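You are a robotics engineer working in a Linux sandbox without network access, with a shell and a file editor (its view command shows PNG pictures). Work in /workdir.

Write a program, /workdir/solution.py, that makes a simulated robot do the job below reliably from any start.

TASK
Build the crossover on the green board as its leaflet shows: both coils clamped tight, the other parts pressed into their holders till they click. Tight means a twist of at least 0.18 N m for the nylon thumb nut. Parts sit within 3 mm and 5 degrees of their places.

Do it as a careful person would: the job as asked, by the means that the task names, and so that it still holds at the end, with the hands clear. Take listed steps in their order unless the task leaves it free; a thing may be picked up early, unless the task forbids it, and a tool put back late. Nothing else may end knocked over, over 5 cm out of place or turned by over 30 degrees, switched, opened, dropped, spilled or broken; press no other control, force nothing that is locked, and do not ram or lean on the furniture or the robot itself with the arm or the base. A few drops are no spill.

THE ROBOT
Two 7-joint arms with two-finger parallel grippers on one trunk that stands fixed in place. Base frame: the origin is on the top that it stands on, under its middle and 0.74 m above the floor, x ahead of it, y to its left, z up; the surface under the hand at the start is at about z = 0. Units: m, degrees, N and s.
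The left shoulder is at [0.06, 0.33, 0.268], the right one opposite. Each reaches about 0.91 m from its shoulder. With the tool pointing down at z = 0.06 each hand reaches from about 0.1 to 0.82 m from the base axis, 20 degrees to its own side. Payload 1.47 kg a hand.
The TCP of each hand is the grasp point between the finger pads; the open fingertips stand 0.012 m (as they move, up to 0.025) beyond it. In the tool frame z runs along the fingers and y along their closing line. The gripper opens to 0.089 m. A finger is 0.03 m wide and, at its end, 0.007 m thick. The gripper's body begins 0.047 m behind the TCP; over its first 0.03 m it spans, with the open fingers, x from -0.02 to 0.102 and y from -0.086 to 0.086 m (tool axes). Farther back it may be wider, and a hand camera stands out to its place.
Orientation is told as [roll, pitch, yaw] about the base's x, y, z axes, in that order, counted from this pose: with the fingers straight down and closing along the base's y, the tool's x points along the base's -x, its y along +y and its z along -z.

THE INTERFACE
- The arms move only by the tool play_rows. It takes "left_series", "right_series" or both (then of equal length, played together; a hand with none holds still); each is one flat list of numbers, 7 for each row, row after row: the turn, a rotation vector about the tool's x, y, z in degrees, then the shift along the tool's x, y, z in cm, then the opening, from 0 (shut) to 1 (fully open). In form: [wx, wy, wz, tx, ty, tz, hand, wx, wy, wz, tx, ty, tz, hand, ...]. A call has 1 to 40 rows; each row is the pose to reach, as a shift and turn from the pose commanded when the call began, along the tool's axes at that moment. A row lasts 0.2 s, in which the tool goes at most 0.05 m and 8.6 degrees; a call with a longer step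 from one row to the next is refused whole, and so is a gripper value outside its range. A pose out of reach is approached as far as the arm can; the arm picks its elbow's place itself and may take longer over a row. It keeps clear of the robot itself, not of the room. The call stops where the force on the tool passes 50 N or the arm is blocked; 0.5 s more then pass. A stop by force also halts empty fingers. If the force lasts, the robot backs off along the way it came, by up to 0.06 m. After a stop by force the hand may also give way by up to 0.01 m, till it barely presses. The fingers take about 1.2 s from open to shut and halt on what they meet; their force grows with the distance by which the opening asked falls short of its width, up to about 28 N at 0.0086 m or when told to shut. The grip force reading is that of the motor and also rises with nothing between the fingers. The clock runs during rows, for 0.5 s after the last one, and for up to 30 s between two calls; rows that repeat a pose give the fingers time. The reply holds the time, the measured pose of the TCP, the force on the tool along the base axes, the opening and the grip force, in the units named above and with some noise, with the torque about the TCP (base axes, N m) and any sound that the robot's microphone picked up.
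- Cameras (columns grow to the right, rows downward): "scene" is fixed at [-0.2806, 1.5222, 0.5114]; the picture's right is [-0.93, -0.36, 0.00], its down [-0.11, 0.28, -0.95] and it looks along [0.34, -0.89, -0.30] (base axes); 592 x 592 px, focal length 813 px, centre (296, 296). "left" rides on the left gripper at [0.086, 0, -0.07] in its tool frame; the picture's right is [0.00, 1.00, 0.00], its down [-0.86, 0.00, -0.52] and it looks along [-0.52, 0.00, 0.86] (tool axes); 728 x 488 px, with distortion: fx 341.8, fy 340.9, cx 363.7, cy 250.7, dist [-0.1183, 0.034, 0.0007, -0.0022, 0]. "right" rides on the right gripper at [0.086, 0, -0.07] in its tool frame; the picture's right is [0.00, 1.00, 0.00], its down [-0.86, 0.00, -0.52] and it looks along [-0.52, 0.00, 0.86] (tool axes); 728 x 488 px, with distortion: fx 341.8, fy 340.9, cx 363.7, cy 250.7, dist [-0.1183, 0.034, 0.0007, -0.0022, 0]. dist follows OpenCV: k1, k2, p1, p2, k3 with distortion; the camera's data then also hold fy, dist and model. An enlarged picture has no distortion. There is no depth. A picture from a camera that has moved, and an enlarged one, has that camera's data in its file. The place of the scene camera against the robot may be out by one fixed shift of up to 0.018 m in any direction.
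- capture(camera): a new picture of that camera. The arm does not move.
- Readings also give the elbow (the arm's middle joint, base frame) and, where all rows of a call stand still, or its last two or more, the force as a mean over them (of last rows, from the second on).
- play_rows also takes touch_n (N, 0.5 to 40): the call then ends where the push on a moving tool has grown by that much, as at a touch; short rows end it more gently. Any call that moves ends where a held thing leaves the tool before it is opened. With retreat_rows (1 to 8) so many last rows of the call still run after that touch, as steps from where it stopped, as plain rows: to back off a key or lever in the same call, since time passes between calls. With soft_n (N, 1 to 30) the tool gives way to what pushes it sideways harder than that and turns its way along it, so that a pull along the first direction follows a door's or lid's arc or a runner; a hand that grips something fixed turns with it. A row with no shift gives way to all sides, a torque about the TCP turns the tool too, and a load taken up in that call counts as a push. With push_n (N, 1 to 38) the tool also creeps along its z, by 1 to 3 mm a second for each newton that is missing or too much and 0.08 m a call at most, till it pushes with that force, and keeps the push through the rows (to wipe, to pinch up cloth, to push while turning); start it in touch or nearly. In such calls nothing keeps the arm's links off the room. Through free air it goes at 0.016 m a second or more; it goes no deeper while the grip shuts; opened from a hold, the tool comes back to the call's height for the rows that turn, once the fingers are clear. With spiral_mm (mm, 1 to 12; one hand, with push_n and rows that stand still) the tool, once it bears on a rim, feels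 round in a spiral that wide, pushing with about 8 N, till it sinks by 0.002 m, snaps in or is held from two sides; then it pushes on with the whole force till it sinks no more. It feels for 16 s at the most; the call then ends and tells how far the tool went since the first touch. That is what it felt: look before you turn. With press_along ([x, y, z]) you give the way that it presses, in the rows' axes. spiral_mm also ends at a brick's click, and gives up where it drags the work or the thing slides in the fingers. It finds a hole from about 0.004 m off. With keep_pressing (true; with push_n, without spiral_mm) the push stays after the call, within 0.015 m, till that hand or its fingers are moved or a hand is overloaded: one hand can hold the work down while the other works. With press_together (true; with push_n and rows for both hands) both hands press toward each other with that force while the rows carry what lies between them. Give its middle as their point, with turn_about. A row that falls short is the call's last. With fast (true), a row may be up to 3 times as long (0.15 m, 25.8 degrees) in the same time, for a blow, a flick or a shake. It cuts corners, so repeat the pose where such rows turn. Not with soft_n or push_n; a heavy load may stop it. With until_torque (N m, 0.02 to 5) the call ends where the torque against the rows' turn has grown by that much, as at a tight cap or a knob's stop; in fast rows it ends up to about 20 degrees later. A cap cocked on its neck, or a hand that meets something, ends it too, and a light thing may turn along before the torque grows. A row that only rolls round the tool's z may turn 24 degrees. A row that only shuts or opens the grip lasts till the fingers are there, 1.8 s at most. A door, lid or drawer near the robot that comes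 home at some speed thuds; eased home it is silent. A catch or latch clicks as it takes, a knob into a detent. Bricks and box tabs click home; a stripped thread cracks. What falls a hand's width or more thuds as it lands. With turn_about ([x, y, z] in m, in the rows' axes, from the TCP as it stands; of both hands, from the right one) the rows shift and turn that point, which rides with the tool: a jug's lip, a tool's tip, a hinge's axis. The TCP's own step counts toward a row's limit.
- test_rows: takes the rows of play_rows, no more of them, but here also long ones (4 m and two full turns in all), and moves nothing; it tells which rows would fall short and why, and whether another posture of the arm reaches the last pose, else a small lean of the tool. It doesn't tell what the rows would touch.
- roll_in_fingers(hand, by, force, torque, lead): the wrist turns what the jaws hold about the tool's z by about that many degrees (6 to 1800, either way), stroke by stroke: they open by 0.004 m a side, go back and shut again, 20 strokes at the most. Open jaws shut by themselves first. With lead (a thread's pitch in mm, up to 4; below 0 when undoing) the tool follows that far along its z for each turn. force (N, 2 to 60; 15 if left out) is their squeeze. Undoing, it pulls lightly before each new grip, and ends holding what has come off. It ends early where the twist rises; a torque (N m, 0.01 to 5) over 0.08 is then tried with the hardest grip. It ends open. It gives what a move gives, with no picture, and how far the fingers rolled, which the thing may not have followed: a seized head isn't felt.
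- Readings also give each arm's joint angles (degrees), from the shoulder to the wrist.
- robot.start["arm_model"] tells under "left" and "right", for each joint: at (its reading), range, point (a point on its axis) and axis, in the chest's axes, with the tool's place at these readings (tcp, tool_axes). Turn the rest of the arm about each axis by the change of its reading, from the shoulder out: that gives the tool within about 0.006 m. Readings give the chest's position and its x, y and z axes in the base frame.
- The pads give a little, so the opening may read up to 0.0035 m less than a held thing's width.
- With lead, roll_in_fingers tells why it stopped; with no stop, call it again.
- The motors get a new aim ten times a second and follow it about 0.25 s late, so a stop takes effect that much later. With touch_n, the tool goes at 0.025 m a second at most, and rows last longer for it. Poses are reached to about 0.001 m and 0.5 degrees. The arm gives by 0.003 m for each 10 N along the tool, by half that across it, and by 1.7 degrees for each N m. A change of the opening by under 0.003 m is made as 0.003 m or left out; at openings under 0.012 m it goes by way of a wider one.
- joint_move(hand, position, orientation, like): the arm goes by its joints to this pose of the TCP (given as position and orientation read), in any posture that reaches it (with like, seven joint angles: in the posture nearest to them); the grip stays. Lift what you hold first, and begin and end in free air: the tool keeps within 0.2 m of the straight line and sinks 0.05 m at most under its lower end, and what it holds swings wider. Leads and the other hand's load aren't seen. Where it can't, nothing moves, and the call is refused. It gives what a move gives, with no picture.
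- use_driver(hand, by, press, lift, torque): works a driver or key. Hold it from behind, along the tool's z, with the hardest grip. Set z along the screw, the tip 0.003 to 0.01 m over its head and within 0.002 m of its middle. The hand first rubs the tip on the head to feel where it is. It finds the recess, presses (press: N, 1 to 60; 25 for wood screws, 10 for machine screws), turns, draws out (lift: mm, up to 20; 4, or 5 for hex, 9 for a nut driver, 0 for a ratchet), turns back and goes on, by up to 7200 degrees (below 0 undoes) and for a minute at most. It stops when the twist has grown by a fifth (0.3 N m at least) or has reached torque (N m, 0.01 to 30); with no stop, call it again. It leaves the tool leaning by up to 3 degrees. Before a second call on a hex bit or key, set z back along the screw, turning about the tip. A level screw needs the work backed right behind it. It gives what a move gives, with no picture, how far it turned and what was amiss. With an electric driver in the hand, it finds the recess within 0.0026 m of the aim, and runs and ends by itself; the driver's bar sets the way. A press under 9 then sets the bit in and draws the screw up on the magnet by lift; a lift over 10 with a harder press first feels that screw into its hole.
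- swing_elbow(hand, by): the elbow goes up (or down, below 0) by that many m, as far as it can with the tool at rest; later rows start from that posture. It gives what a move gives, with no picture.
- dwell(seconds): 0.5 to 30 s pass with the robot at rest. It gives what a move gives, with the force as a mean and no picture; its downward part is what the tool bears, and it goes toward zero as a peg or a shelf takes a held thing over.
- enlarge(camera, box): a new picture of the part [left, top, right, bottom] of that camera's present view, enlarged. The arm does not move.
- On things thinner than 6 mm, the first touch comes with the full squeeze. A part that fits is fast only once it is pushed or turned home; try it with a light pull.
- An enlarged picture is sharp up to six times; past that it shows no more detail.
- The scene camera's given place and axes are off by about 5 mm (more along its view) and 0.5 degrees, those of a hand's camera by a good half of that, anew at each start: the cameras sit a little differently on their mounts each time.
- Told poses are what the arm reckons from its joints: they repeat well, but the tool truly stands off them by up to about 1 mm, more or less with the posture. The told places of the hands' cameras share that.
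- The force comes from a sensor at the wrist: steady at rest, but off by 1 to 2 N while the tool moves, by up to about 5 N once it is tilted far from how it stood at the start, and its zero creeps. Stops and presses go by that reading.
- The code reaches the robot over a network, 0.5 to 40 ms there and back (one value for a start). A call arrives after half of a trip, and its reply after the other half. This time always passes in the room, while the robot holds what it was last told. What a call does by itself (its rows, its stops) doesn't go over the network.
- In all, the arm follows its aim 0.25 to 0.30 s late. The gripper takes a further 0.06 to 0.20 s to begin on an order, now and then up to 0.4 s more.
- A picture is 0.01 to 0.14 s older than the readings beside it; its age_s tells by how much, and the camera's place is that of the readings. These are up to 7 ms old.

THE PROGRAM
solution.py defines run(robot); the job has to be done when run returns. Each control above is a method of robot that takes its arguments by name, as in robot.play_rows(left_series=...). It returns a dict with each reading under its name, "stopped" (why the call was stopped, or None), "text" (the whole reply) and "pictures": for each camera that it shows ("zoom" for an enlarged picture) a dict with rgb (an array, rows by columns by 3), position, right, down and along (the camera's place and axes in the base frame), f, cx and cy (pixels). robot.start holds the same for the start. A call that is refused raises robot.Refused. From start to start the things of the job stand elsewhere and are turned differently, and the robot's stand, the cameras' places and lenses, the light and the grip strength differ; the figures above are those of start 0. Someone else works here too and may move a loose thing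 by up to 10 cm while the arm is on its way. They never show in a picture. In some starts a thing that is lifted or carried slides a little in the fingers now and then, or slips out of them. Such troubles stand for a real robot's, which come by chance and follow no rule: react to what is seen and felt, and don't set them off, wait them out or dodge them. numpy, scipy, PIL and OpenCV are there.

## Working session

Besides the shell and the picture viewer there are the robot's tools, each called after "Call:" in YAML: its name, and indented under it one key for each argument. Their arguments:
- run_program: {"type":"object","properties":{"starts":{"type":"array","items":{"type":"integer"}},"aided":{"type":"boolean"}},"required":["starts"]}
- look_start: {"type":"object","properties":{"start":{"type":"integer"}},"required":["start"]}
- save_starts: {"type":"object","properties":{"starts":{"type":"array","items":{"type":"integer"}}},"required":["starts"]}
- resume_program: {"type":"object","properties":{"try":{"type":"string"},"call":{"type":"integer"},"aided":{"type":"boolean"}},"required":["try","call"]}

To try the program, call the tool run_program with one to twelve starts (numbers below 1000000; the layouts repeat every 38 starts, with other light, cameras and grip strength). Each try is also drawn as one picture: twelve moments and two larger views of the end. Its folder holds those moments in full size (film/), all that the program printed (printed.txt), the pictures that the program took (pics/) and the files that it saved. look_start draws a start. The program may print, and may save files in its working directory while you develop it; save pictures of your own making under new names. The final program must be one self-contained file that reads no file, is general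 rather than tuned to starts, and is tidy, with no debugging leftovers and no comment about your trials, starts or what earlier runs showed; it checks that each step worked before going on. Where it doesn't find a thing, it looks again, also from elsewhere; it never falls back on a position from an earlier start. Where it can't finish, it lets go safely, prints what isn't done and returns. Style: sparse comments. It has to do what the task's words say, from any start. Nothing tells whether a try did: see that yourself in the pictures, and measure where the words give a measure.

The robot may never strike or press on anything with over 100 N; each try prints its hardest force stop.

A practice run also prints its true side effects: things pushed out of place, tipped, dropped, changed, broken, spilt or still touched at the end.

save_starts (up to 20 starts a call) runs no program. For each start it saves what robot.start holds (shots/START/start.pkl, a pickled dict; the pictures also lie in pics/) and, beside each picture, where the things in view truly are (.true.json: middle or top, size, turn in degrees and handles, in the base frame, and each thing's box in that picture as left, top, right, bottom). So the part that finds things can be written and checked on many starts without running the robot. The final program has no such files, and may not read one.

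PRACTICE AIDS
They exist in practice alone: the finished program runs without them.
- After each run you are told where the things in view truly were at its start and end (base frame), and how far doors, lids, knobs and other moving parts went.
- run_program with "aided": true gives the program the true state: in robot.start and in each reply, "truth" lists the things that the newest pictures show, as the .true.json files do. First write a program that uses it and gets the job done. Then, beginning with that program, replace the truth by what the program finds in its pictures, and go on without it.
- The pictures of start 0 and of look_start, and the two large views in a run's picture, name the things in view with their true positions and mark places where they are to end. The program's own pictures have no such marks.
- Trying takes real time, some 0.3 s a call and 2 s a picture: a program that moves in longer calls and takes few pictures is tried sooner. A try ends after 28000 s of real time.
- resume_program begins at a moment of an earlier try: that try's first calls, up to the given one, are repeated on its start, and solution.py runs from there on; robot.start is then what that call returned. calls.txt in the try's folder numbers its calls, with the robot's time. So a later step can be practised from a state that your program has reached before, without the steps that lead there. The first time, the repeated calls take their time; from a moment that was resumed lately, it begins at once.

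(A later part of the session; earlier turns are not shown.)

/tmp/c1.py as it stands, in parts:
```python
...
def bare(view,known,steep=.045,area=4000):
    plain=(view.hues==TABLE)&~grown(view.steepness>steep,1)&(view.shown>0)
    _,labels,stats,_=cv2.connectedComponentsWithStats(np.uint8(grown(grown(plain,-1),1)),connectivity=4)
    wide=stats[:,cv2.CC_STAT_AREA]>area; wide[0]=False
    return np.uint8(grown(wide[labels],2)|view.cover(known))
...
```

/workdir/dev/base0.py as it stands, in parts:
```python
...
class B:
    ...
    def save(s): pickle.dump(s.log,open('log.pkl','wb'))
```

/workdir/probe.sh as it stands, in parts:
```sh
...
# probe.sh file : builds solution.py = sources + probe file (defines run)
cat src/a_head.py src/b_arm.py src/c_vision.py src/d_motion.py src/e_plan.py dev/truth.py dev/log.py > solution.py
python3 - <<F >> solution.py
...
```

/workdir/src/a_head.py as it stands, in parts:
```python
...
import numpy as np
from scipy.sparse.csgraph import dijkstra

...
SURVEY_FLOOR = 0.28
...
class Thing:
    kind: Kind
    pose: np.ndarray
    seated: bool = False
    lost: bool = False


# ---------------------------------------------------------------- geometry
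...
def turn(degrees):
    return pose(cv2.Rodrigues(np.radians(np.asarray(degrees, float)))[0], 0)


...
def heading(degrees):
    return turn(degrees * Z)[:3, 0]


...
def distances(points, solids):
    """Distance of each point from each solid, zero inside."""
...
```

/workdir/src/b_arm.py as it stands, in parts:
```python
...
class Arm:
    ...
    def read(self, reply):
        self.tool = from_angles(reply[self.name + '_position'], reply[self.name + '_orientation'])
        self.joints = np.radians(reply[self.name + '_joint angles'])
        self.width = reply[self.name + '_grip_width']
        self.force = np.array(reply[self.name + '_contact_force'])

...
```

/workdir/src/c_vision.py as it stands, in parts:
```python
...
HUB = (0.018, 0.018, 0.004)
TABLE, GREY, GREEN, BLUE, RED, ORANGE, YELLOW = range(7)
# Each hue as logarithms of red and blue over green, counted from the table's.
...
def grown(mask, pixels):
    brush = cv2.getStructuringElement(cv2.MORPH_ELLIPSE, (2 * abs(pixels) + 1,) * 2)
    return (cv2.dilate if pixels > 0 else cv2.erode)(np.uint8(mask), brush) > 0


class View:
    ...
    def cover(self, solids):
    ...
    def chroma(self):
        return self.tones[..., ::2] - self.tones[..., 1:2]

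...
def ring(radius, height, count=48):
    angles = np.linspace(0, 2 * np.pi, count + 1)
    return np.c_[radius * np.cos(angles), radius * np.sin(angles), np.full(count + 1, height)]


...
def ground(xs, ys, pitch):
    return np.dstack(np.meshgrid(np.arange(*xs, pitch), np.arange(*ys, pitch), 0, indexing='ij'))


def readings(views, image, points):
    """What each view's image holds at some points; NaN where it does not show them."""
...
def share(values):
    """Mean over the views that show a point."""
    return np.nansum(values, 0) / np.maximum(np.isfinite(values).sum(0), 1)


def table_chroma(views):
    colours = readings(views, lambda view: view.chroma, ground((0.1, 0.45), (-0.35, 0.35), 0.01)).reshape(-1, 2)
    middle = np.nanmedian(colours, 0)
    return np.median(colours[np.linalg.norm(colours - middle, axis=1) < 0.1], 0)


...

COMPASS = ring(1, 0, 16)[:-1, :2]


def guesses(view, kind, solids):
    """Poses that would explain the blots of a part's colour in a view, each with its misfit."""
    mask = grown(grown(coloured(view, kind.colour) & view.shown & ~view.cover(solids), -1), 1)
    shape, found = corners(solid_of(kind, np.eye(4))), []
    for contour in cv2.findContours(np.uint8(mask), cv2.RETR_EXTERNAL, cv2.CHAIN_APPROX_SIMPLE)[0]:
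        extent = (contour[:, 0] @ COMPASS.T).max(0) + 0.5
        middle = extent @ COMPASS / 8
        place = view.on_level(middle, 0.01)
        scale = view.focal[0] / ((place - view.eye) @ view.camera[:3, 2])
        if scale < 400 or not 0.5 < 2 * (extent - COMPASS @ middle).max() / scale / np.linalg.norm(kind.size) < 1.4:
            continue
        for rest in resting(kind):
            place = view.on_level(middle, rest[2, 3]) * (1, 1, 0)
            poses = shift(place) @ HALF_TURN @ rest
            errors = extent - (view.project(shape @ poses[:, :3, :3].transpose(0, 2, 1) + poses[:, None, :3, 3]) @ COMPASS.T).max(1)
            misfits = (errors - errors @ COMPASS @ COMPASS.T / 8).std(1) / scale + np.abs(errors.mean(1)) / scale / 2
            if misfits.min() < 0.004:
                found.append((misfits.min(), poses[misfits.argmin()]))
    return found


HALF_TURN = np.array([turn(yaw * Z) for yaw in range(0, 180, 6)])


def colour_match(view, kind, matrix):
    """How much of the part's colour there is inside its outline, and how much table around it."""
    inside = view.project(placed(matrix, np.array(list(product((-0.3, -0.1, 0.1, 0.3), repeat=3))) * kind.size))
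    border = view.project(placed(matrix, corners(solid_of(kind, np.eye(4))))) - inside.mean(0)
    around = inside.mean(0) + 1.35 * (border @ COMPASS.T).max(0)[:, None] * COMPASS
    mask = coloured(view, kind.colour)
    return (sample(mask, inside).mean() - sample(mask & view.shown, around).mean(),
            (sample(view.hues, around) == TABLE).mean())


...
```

View /workdir/view/a.jpg

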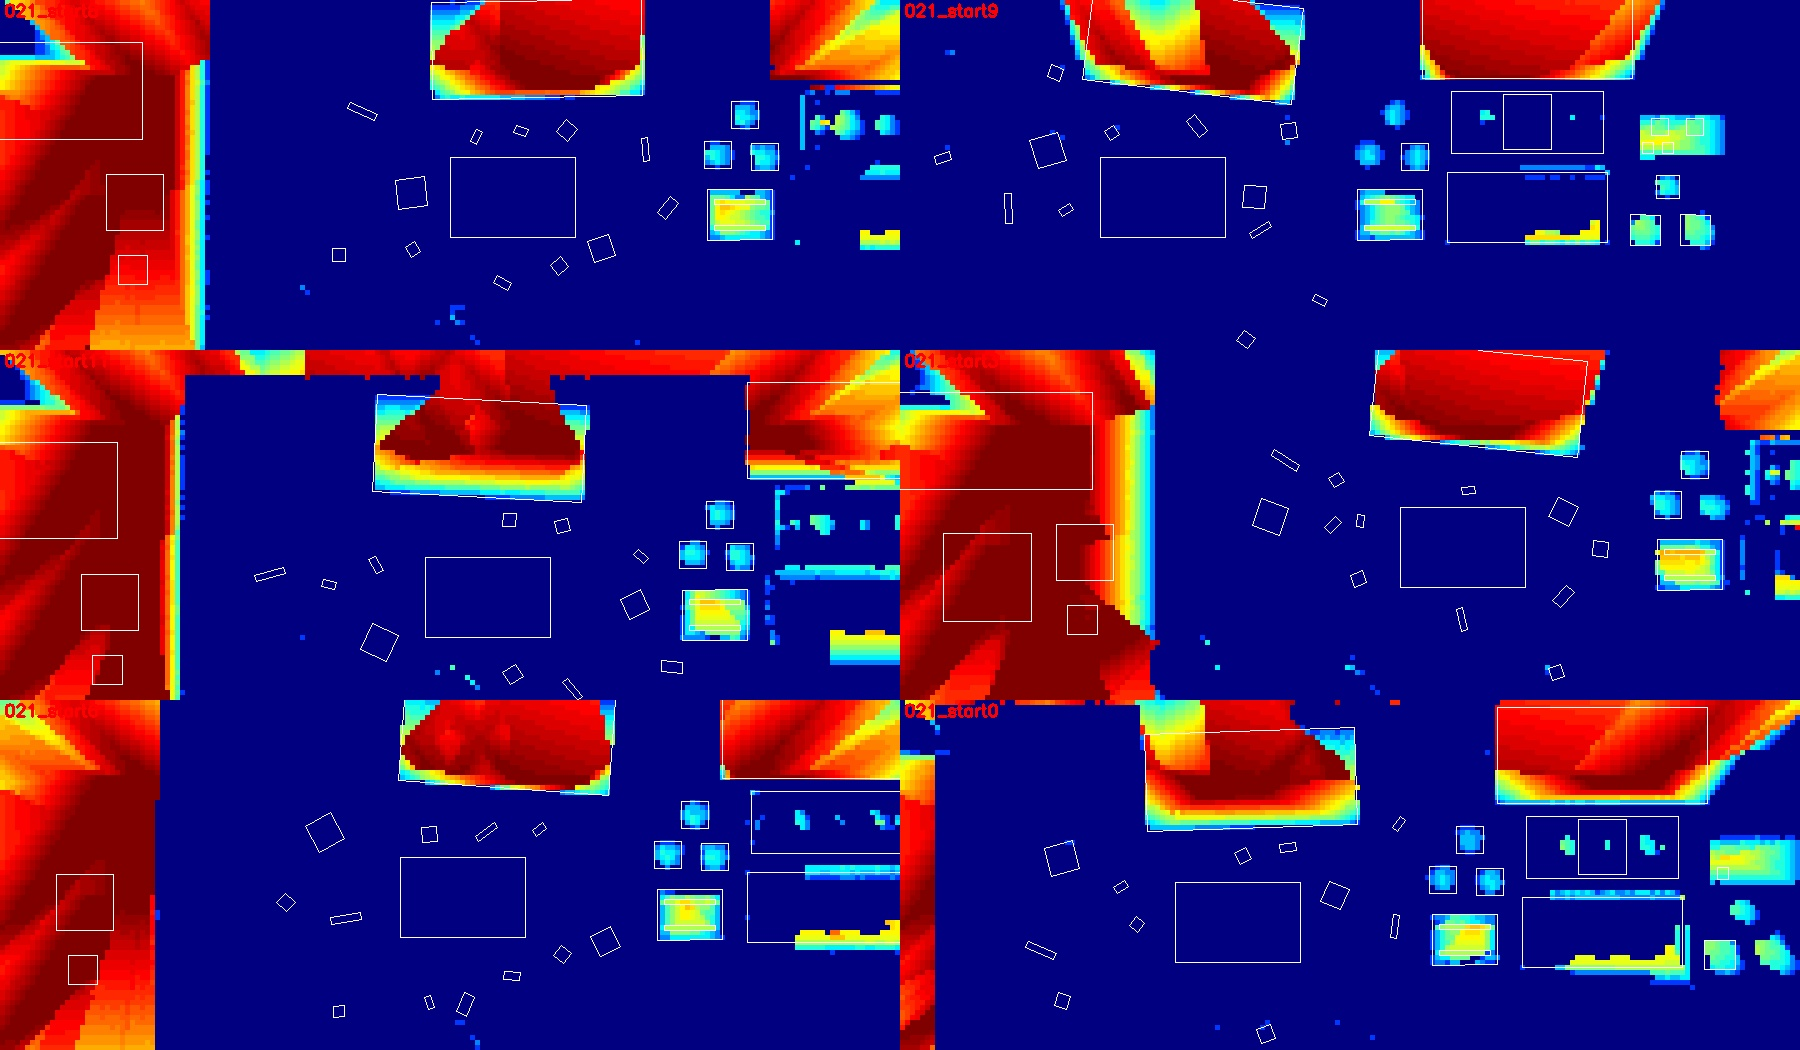

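View /workdir/view/b.jpg

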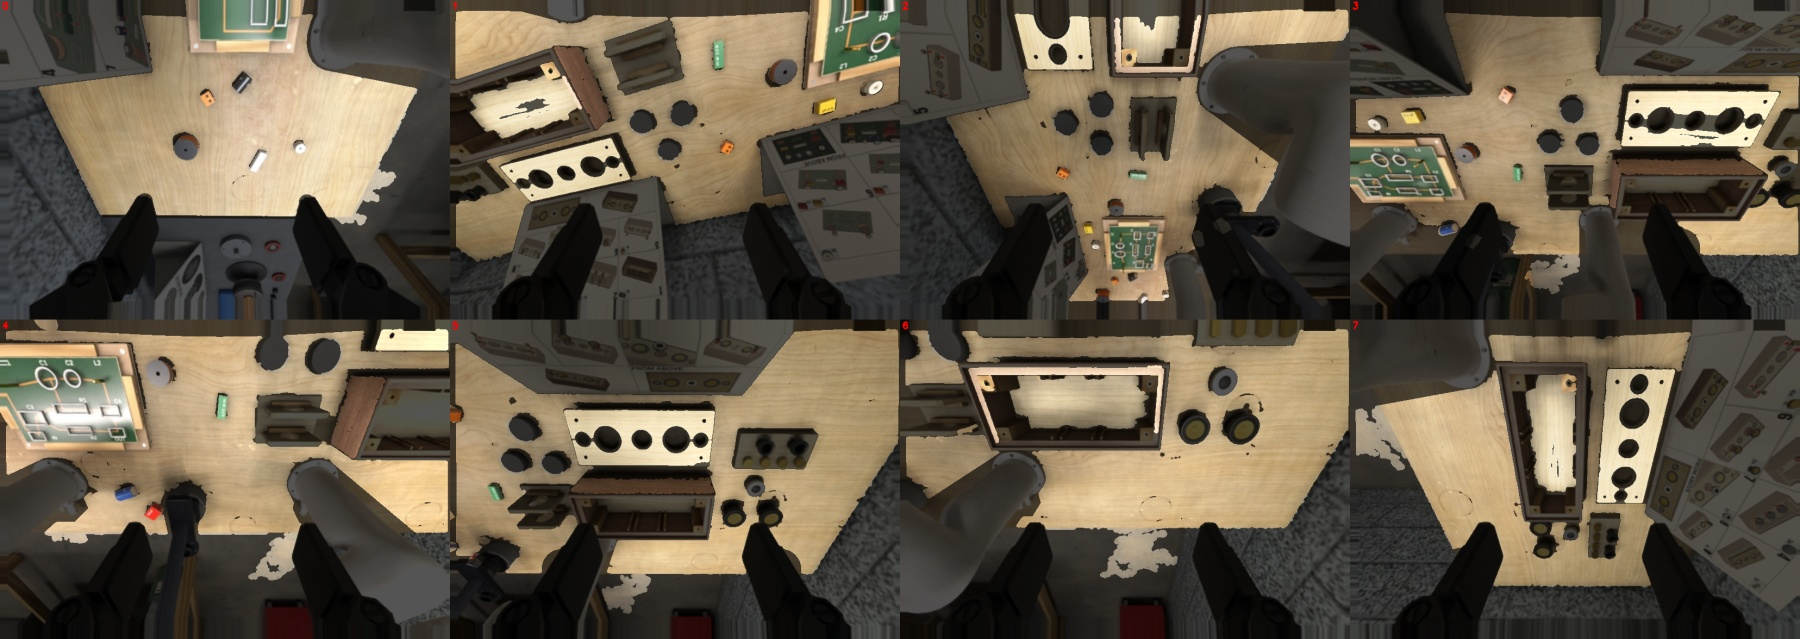

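```bash
cd /workdir && sed -i 's/wide=stats\[:,cv2.CC_STAT_AREA\]>area; wide\[0\]=False/ar=stats[:,cv2.CC_STAT_AREA]; ar[0]=0; wide=ar>ar.max()\/2/' /tmp/c1.py && python3 /tmp/c1.py 021_start8 021_start9 021_start11 021_start3 021_start6 021_start0 020_start1 021_start2 021_start4 021_start5 021_start7 021_start10 >/dev/null; python3 - <<'E'
from PIL import Image
im=Image.open('/workdir/view/a.jpg'); im.resize((im.width*3//4,im.height*3//4)).save('/workdir/view/a.jpg')
E
```

```text
(no output)
```

View /workdir/view/a.jpg

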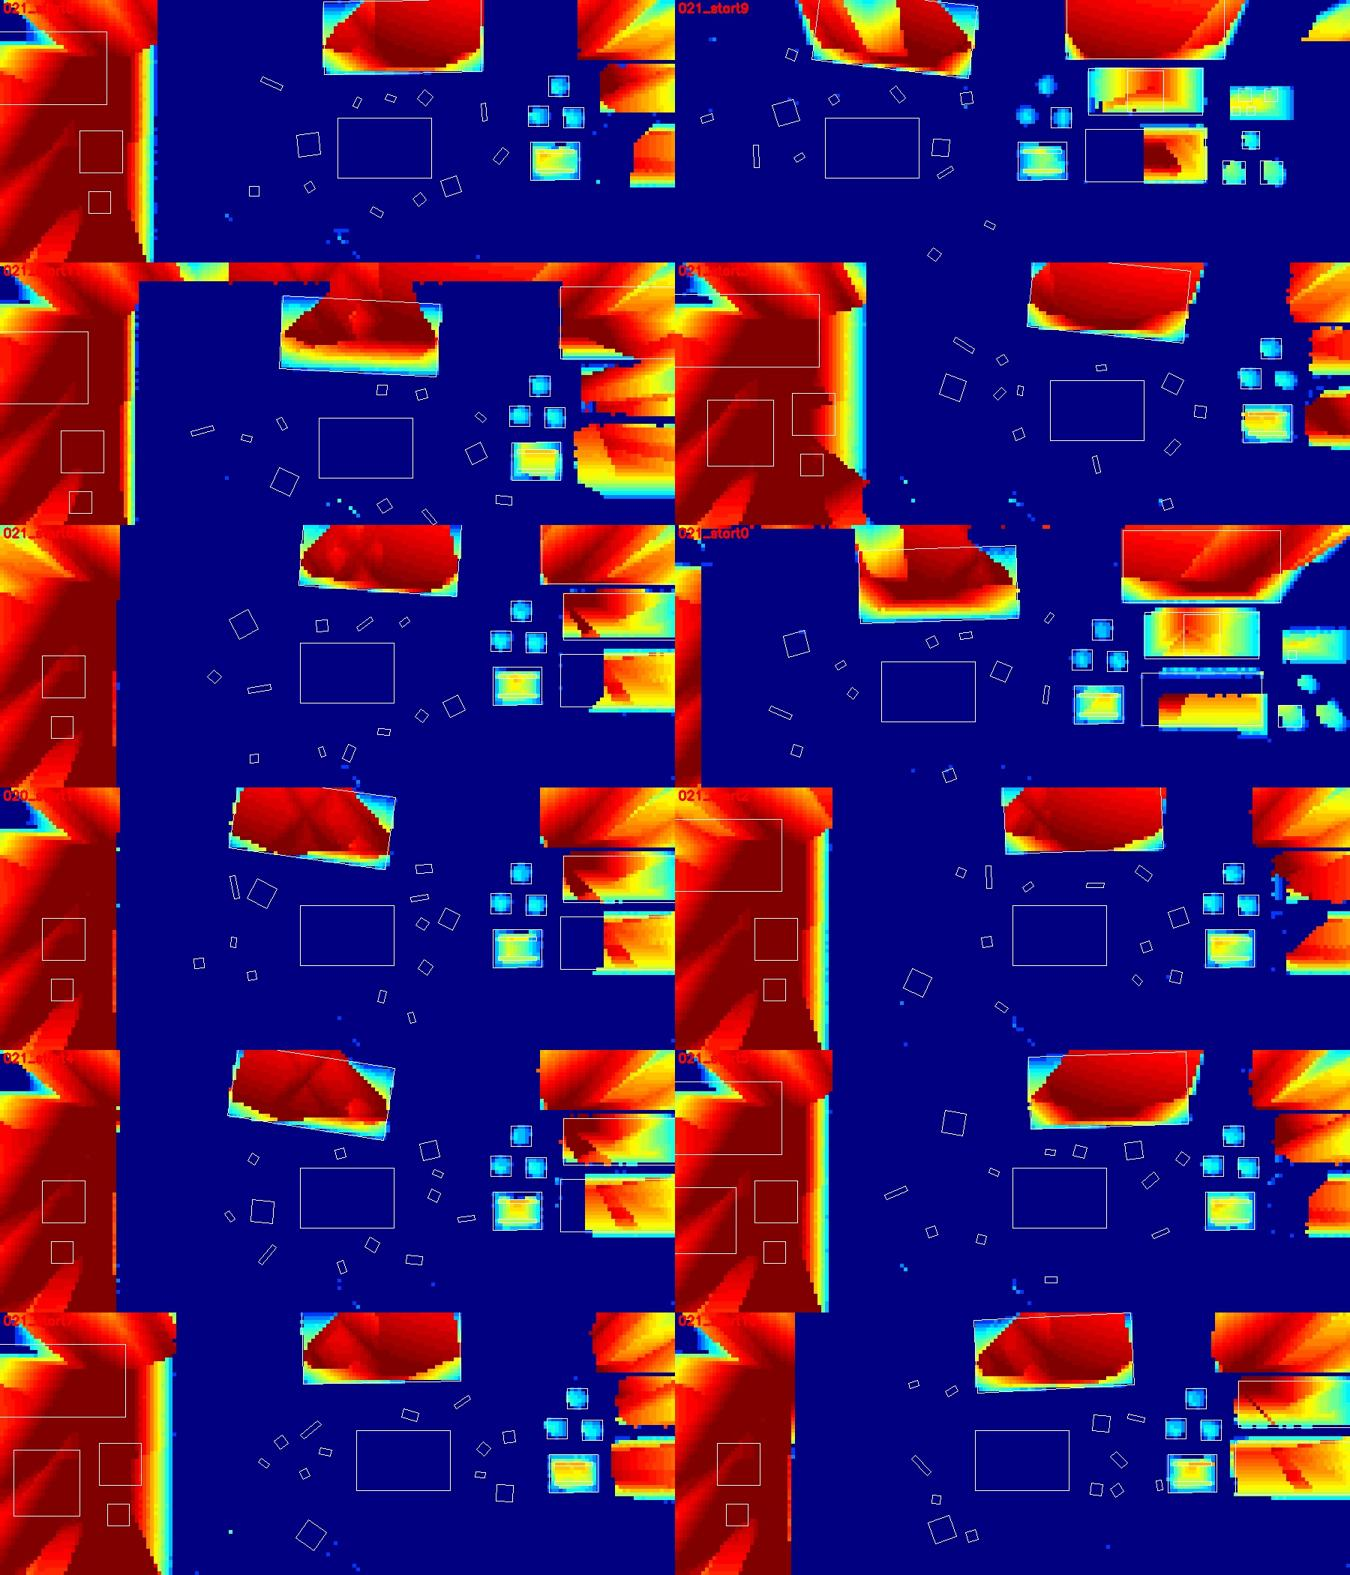

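```bash
cd /workdir
grep -h -A4 "'touch_n': 4}" runs/021_start8/log.txt | grep -B1 "push_n" | cut -c1-250 | head -50; grep -c spiral runs/021_*/log.txt; grep -h "spiral" runs/021_*/log.txt | cut -c1-330 | head -20
```

```text
 566.9 play_ l {'touch_n': 4} [ 291.4 -138.4   60.1] F [-1.9 -0.6  0.8] w13.9 g28  stopped in row 9 (left hand): the force on the tool changed by as much as was asked; the commanded pose now lies on the row's line, as far along as the tool got
 568.7 play_ l {'push_n': 10} [ 290.9 -138.3   55.3] F [-5.8  3.9  9.8] w13.9 g27  heard: snap
--
 615.9 play_ l {'touch_n': 4} [ 247.4 -138.8   61.2] F [-1.   0.5  0.5] w12.0 g28  stopped in row 9 (left hand): the force on the tool changed by as much as was asked; the commanded pose now lies on the row's line, as far along as the tool got
 617.7 play_ l {'push_n': 10} [ 247.4 -138.8   61.2] F [-2.8  4.6  8.6] w12.0 g28  
 619.4 play_ l {'push_n': 20} [ 247.5 -139.    61.1] F [-5.3  8.4 18.3] w12.0 g28  
 621.2 play_ l {'push_n': 30} [ 248.  -139.7   61.2] F [-7.2 13.5 29.8] w12.0 g28  
--
 626.9 play_ l {'touch_n': 4} [ 248.  -139.2   61.2] F [-0.5  0.4  0.3] w12.0 g28  stopped in row 9 (left hand): the force on the tool changed by as much as was asked; the commanded pose now lies on the row's line, as far along as the tool got
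 628.6 play_ l {'push_n': 10} [ 248.  -139.3   61.2] F [-2.2  4.3  8.4] w12.0 g28  
 630.4 play_ l {'push_n': 20} [ 248.1 -139.3   61. ] F [-5.5  9.7 19.9] w12.0 g27  
 632.1 play_ l {'push_n': 30} [ 247.7 -139.2   55.7] F [-7.7 14.5 31.3] w12.0 g28  heard: snap
--
 703.9 play_ r {'touch_n': 4} [235.8 -41.5  58.6] F [-0.1  0.5  0.7] w13.9 g28  stopped in row 11 (right hand): the force on the tool changed by as much as was asked; the commanded pose now lies on the row's line, as far along as the tool got
 705.7 play_ r {'push_n': 10} [236.2 -41.   58.3] F [-1.1 -2.3 10.1] w13.9 g28  
 707.5 play_ r {'push_n': 20} [236.4 -41.4  57.2] F [-3.8 -6.5 20.5] w13.9 g28  heard: snap
--
 773.2 play_ r {'touch_n': 4} [ 244.  -217.    63.7] F [-0.2  0.1  0.1] w13.9 g28  stopped in row 9 (right hand): the force on the tool changed by as much as was asked; the commanded pose now lies on the row's line, as far along as the tool got
 774.9 play_ r {'push_n': 10} [ 244.5 -217.3   60. ] F [-5.6 -1.2 14.7] w13.9 g28  
 776.7 play_ r {'push_n': 20} [ 244.3 -217.6   59. ] F [-8.5 -3.3 19.8] w13.9 g28  heard: snap
--
 817.4 play_ l {'touch_n': 4} [273.9 -52.8  60.4] F [-1.   0.9  0.3] w22.1 g28  stopped in row 9 (left hand): the force on the tool changed by as much as was asked; the commanded pose now lies on the row's line, as far along as the tool got
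 819.2 play_ l {'push_n': 10} [274.  -52.8  60.3] F [-3.2  5.4  9.2] w22.1 g28  
 820.9 play_ l {'push_n': 20} [273.8 -53.1  55.6] F [-5.9 10.1 21.8] w22.1 g28  heard: snap
--
 861.2 play_ r {'touch_n': 4} [ 288.3 -216.8   62. ] F [-0.6  0.6  0.5] w16.1 g27  stopped in row 11 (right hand): the force on the tool changed by as much as was asked; the commanded pose now lies on the row's line, as far along as the tool got
 862.9 play_ r {'push_n': 10} [ 288.8 -216.4   61.7] F [-3.7 -0.1 10.9] w16.1 g28  
 864.7 play_ r {'push_n': 20} [ 288.7 -216.4   60.7] F [-7.3 -1.8 19.8] w16.1 g28  heard: snap
--
 902.9 play_ l {'touch_n': 4} [ 345.  -117.3   82.4] F [-1.   0.8  1. ] w30.0 g28  stopped in row 8 (left hand): the force on the tool changed by as much as was asked; the commanded pose now lies on the row's line, as far along as the tool got
 904.7 play_ l {'push_n': 10} [ 345.5 -117.9   80.6] F [-4.   4.8  9.7] w30.0 g28  
 906.5 play_ l {'push_n': 20} [ 345.9 -118.7   74.5] F [-6.7 10.1 21.6] w29.5 g28  heard: snap
--
 944.1 play_ r {'touch_n': 4} [ 346.4 -165.9   70.9] F [-0.3  0.4  0.5] w22.1 g27  stopped in row 12 (right hand): the force on the tool changed by as much as was asked; the commanded pose now lies on the row's line, as far along as the tool got
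 945.8 play_ r {'push_n': 10} [ 346.6 -165.9   70.8] F [-3.3 -0.3 10. ] w22.1 g28  
 947.6 play_ r {'push_n': 20} [ 347.3 -165.6   69.8] F [-7.6 -2.7 19.9] w22.1 g28  
 949.4 play_ r {'push_n': 30} [ 347.  -164.5   59.7] F [-7.9 -1.4 22.4] w22.1 g28  
--
 955.3 play_ r {'touch_n': 4} [ 346.3 -164.5   65.9] F [-0.8  0.   0.5] w22.1 g28  stopped in row 9 (right hand): the force on the tool changed by as much as was asked; the commanded pose now lies on the row's line, as far along as the tool got
 957.1 play_ r {'push_n': 10} [ 346.6 -164.9   65.5] F [-5.  -2.3 10.9] w22.1 g28  
 958.8 play_ r {'push_n': 20} [ 346.7 -164.8   65.4] F [-6.5 -5.8 18.5] w22.1 g28  
 960.9 play_ r {'push_n': 30} [ 346.4 -164.9   54.1] F [-1.5  0.   1.6] w22.1 g29  stopped in row 6 (right hand): the force on the tool passed its limit at 50 N (the readings are from after the stop); the commanded pose is now the measured one
--
1014.2 play_ r {'touch_n': 4} [ 346.2 -166.4   77.3] F [-1.2  0.4  1.2] w21.6 g28  stopped in row 10 (right hand): the force on the tool changed by as much as was asked; the commanded pose now lies on the row's line, as far along as the tool got
1016.0 play_ r {'push_n': 10} [ 346.3 -166.4   75.2] F [-4.  -1.3  9.3] w21.6 g29  
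1017.7 play_ r {'push_n': 20} [ 346.9 -165.9   70.2] F [-7.8 -2.6 20.3] w21.6 g28  heard: snap
runs/021_start0/log.txt:1
runs/021_start10/log.txt:0
runs/021_start11/log.txt:0
runs/021_start12/log.txt:1
runs/021_start2/log.txt:0
runs/021_start3/log.txt:0
runs/021_start4/log.txt:1
runs/021_start5/log.txt:0
runs/021_start6/log.txt:0
runs/021_start7/log.txt:0
runs/021_start8/log.txt:0
runs/021_start9/log.txt:3
 842.7 play_ l {'push_n': 20, 'spiral_mm': 4} [237.7 135.   61.2] F [-0.2  0.4  1.7] w16.0 g28  the left tool went since the first touch: [-0.0004, 0.0006, -0.0047] | heard: snap | stopped in row 3 (left hand): it sank and bears again, or is held from two sides; the commanded pose is now the measured one
 779.7 play_ l {'push_n': 20, 'spiral_mm': 4} [274.3 -50.1  56. ] F [ 0.8 -0.5  1.1] w21.9 g28  the left tool went since the first touch: [-0.0003, 0.0035, -0.0057] | heard: snap | stopped in row 3 (left hand): it sank and bears again, or is held from two sides; the commanded pose is now the measured one
 625.0 play_ l {'push_n': 20, 'spiral_mm': 4} [235.6  58.2  59. ] F [0.1 1.7 1.3] w14.0 g28  the left tool went since the first touch: [-0.0006, 0.0008, -0.0047] | heard: snap | stopped in row 3 (left hand): it sank and bears again, or is held from two sides; the commanded pose is now the measured one
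 569.8 play_ l {'push_n': 20, 'spiral_mm': 4} [291.8 362.   56.2] F [-1.2  0.3 -0.1] w14.0 g27  the left tool went since the first touch: [-0.001, -0.0002, -0.005] | heard: snap | stopped in row 3 (left hand): it sank and bears again, or is held from two sides; the commanded pose is now the measured one
 622.5 play_ l {'push_n': 20, 'spiral_mm': 4} [247.6 364.8  57.3] F [-1.9 -2.2  2.1] w12.0 g27  the left tool went since the first touch: [-0.0013, -0.0004, -0.0058] | heard: snap | stopped in row 3 (left hand): it sank and bears again, or is held from two sides; the commanded pose is now the measured one
 697.3 play_ l {'push_n': 20, 'spiral_mm': 4} [236.  458.6  57.6] F [-1.3 -0.3  0.2] w14.0 g27  the left tool went since the first touch: [-0.0012, 0.0002, -0.0051] | heard: snap | stopped in row 3 (left hand): it sank and bears again, or is held from two sides; the commanded pose is now the measured one
```

```bash
cd /workdir && grep -h "roll_" runs/021_start8/log.txt | cut -c1-420 | head -5; for f in runs/02[01]_*/log.txt; do grep -h "push_n" $f | grep -o " g[0-9]* " | sort | uniq -c | sort -rn | head -1; done | tr '\n' ' '
python3 - <<'E'
s=open('src/c_vision.py').read()
s=s.replace('''HALF_TURN = np.array([turn(yaw * Z) for yaw in range(0, 180, 6)])


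def colour_match''','''def colour_match''')
s=s.replace('''COMPASS = ring(1, 0, 16)[:-1, :2]


def guesses''','''def guesses''')
s=s.replace('''TABLE, GREY,''','''COMPASS = np.array([heading(yaw)[:2] for yaw in np.arange(0, 360, 22.5)])
HALF_TURN = np.array([turn(yaw * Z) for yaw in range(0, 180, 6)])
TABLE, GREY,''',1)
s+='''

# ---------------------------------------------------------------- other things on the table

def bare_table(view, known):
    """Where a view shows the table, or known things that lie low on it."""
    plain = (view.hues == TABLE) & (np.abs(view.chroma[..., 0] - view.arm.table_chroma[0]) < 0.13) & (view.shown > 0)
    plain = grown(grown(plain & ~grown(view.steepness > 0.045, 1), -1), 1)
    _, labels, stats, _ = cv2.connectedComponentsWithStats(np.uint8(plain), connectivity=4)
    areas = np.r_[0, stats[1:, cv2.CC_STAT_AREA]]
    return np.uint8(grown((areas > areas.max() / 2)[labels], 2) | view.cover(known))


class Clutter:
    """The space through which no view sees the table, as heights over a grid."""
    CELL = 0.01
    LEVELS = (np.arange(40) + 0.5) * CELL

    def __init__(self, views, known):
        self.cells = ground((0, 0.7), (-0.9, 0.9), self.CELL)
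        masks = {view: bare_table(view, known) for view in views}
        self.bare = share(readings(views, masks.get, self.cells)) > 0
        self.heights, standing = np.zeros(self.bare.shape), ~self.bare
        for level in self.LEVELS[self.LEVELS < SURVEY_FLOOR]:
            seen = readings(views, masks.get, self.cells + level * Z)
            standing &= np.isfinite(seen).any(0) & (share(seen) == 0)
            self.heights += standing * self.CELL
        self.heights *= grown(grown(self.heights > 0, -1), 2)
        self.room = None

    def clear(self, solids):
        near = distances(self.cells, solids).min(-1) < 0.015
        if self.heights[near].any():
            self.heights[near], self.room = 0, None

    def gaps(self, points):
        if self.room is None:
            free = (self.LEVELS > self.heights[..., None]) & (self.LEVELS < self.LEVELS[-1] + self.heights.any())
            self.room = (distance_transform_edt(free) - 0.5) * self.CELL
        index = (points - self.cells[0, 0] - self.LEVELS[0] * Z) / self.CELL
        return map_coordinates(self.room, np.moveaxis(index, -1, 0), order=1, mode='nearest')
'''
open('src/c_vision.py','w').write(s)
s=open('src/a_head.py').read()
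s=s.replace("from scipy.sparse","from scipy.ndimage import distance_transform_edt, map_coordinates\nfrom scipy.sparse")
s=s.replace("    lost: bool = False\n","    lost: bool = False\n    surety: float = 0  # how strongly its marks have told which way round it is\n")
open('src/a_head.py','w').write(s)
E
```

```text
 226.7 roll_ r {'by': 1800} [334.7 -50.   80. ] F [-0.3  0.  -0.4] w38.4 g0  fingers rolled: 1020.0 | strokes: 7
 289.3 roll_ r {'by': 1800} [334.5 -49.7  77.7] F [-0.1  0.   0. ] w38.4 g0  fingers rolled: 900.0 | strokes: 6
 323.8 roll_ r {'by': 1800} [334.6 -50.   76.4] F [-0.1  0.1 -0.2] w38.4 g0  fingers rolled: 233.0 | strokes: 4 | stopped: the twist at the wrist rose to the torque asked for
 433.6 roll_ l {'by': 1800} [ 340.5 -218.8   70.4] F [-0.2  0.1  0. ] w37.9 g0  fingers rolled: 1180.0 | strokes: 7
 496.3 roll_ l {'by': 1800} [ 341.3 -217.9   69. ] F [-0.4 -0.2 -0.2] w37.9 g0  fingers rolled: 900.0 | strokes: 6
     17  g28       19  g28       16  g28        3  g28       22  g28       20  g28       28  g28       24  g28       30  g28       20  g28       22  g28       21  g28       18  g27  
```

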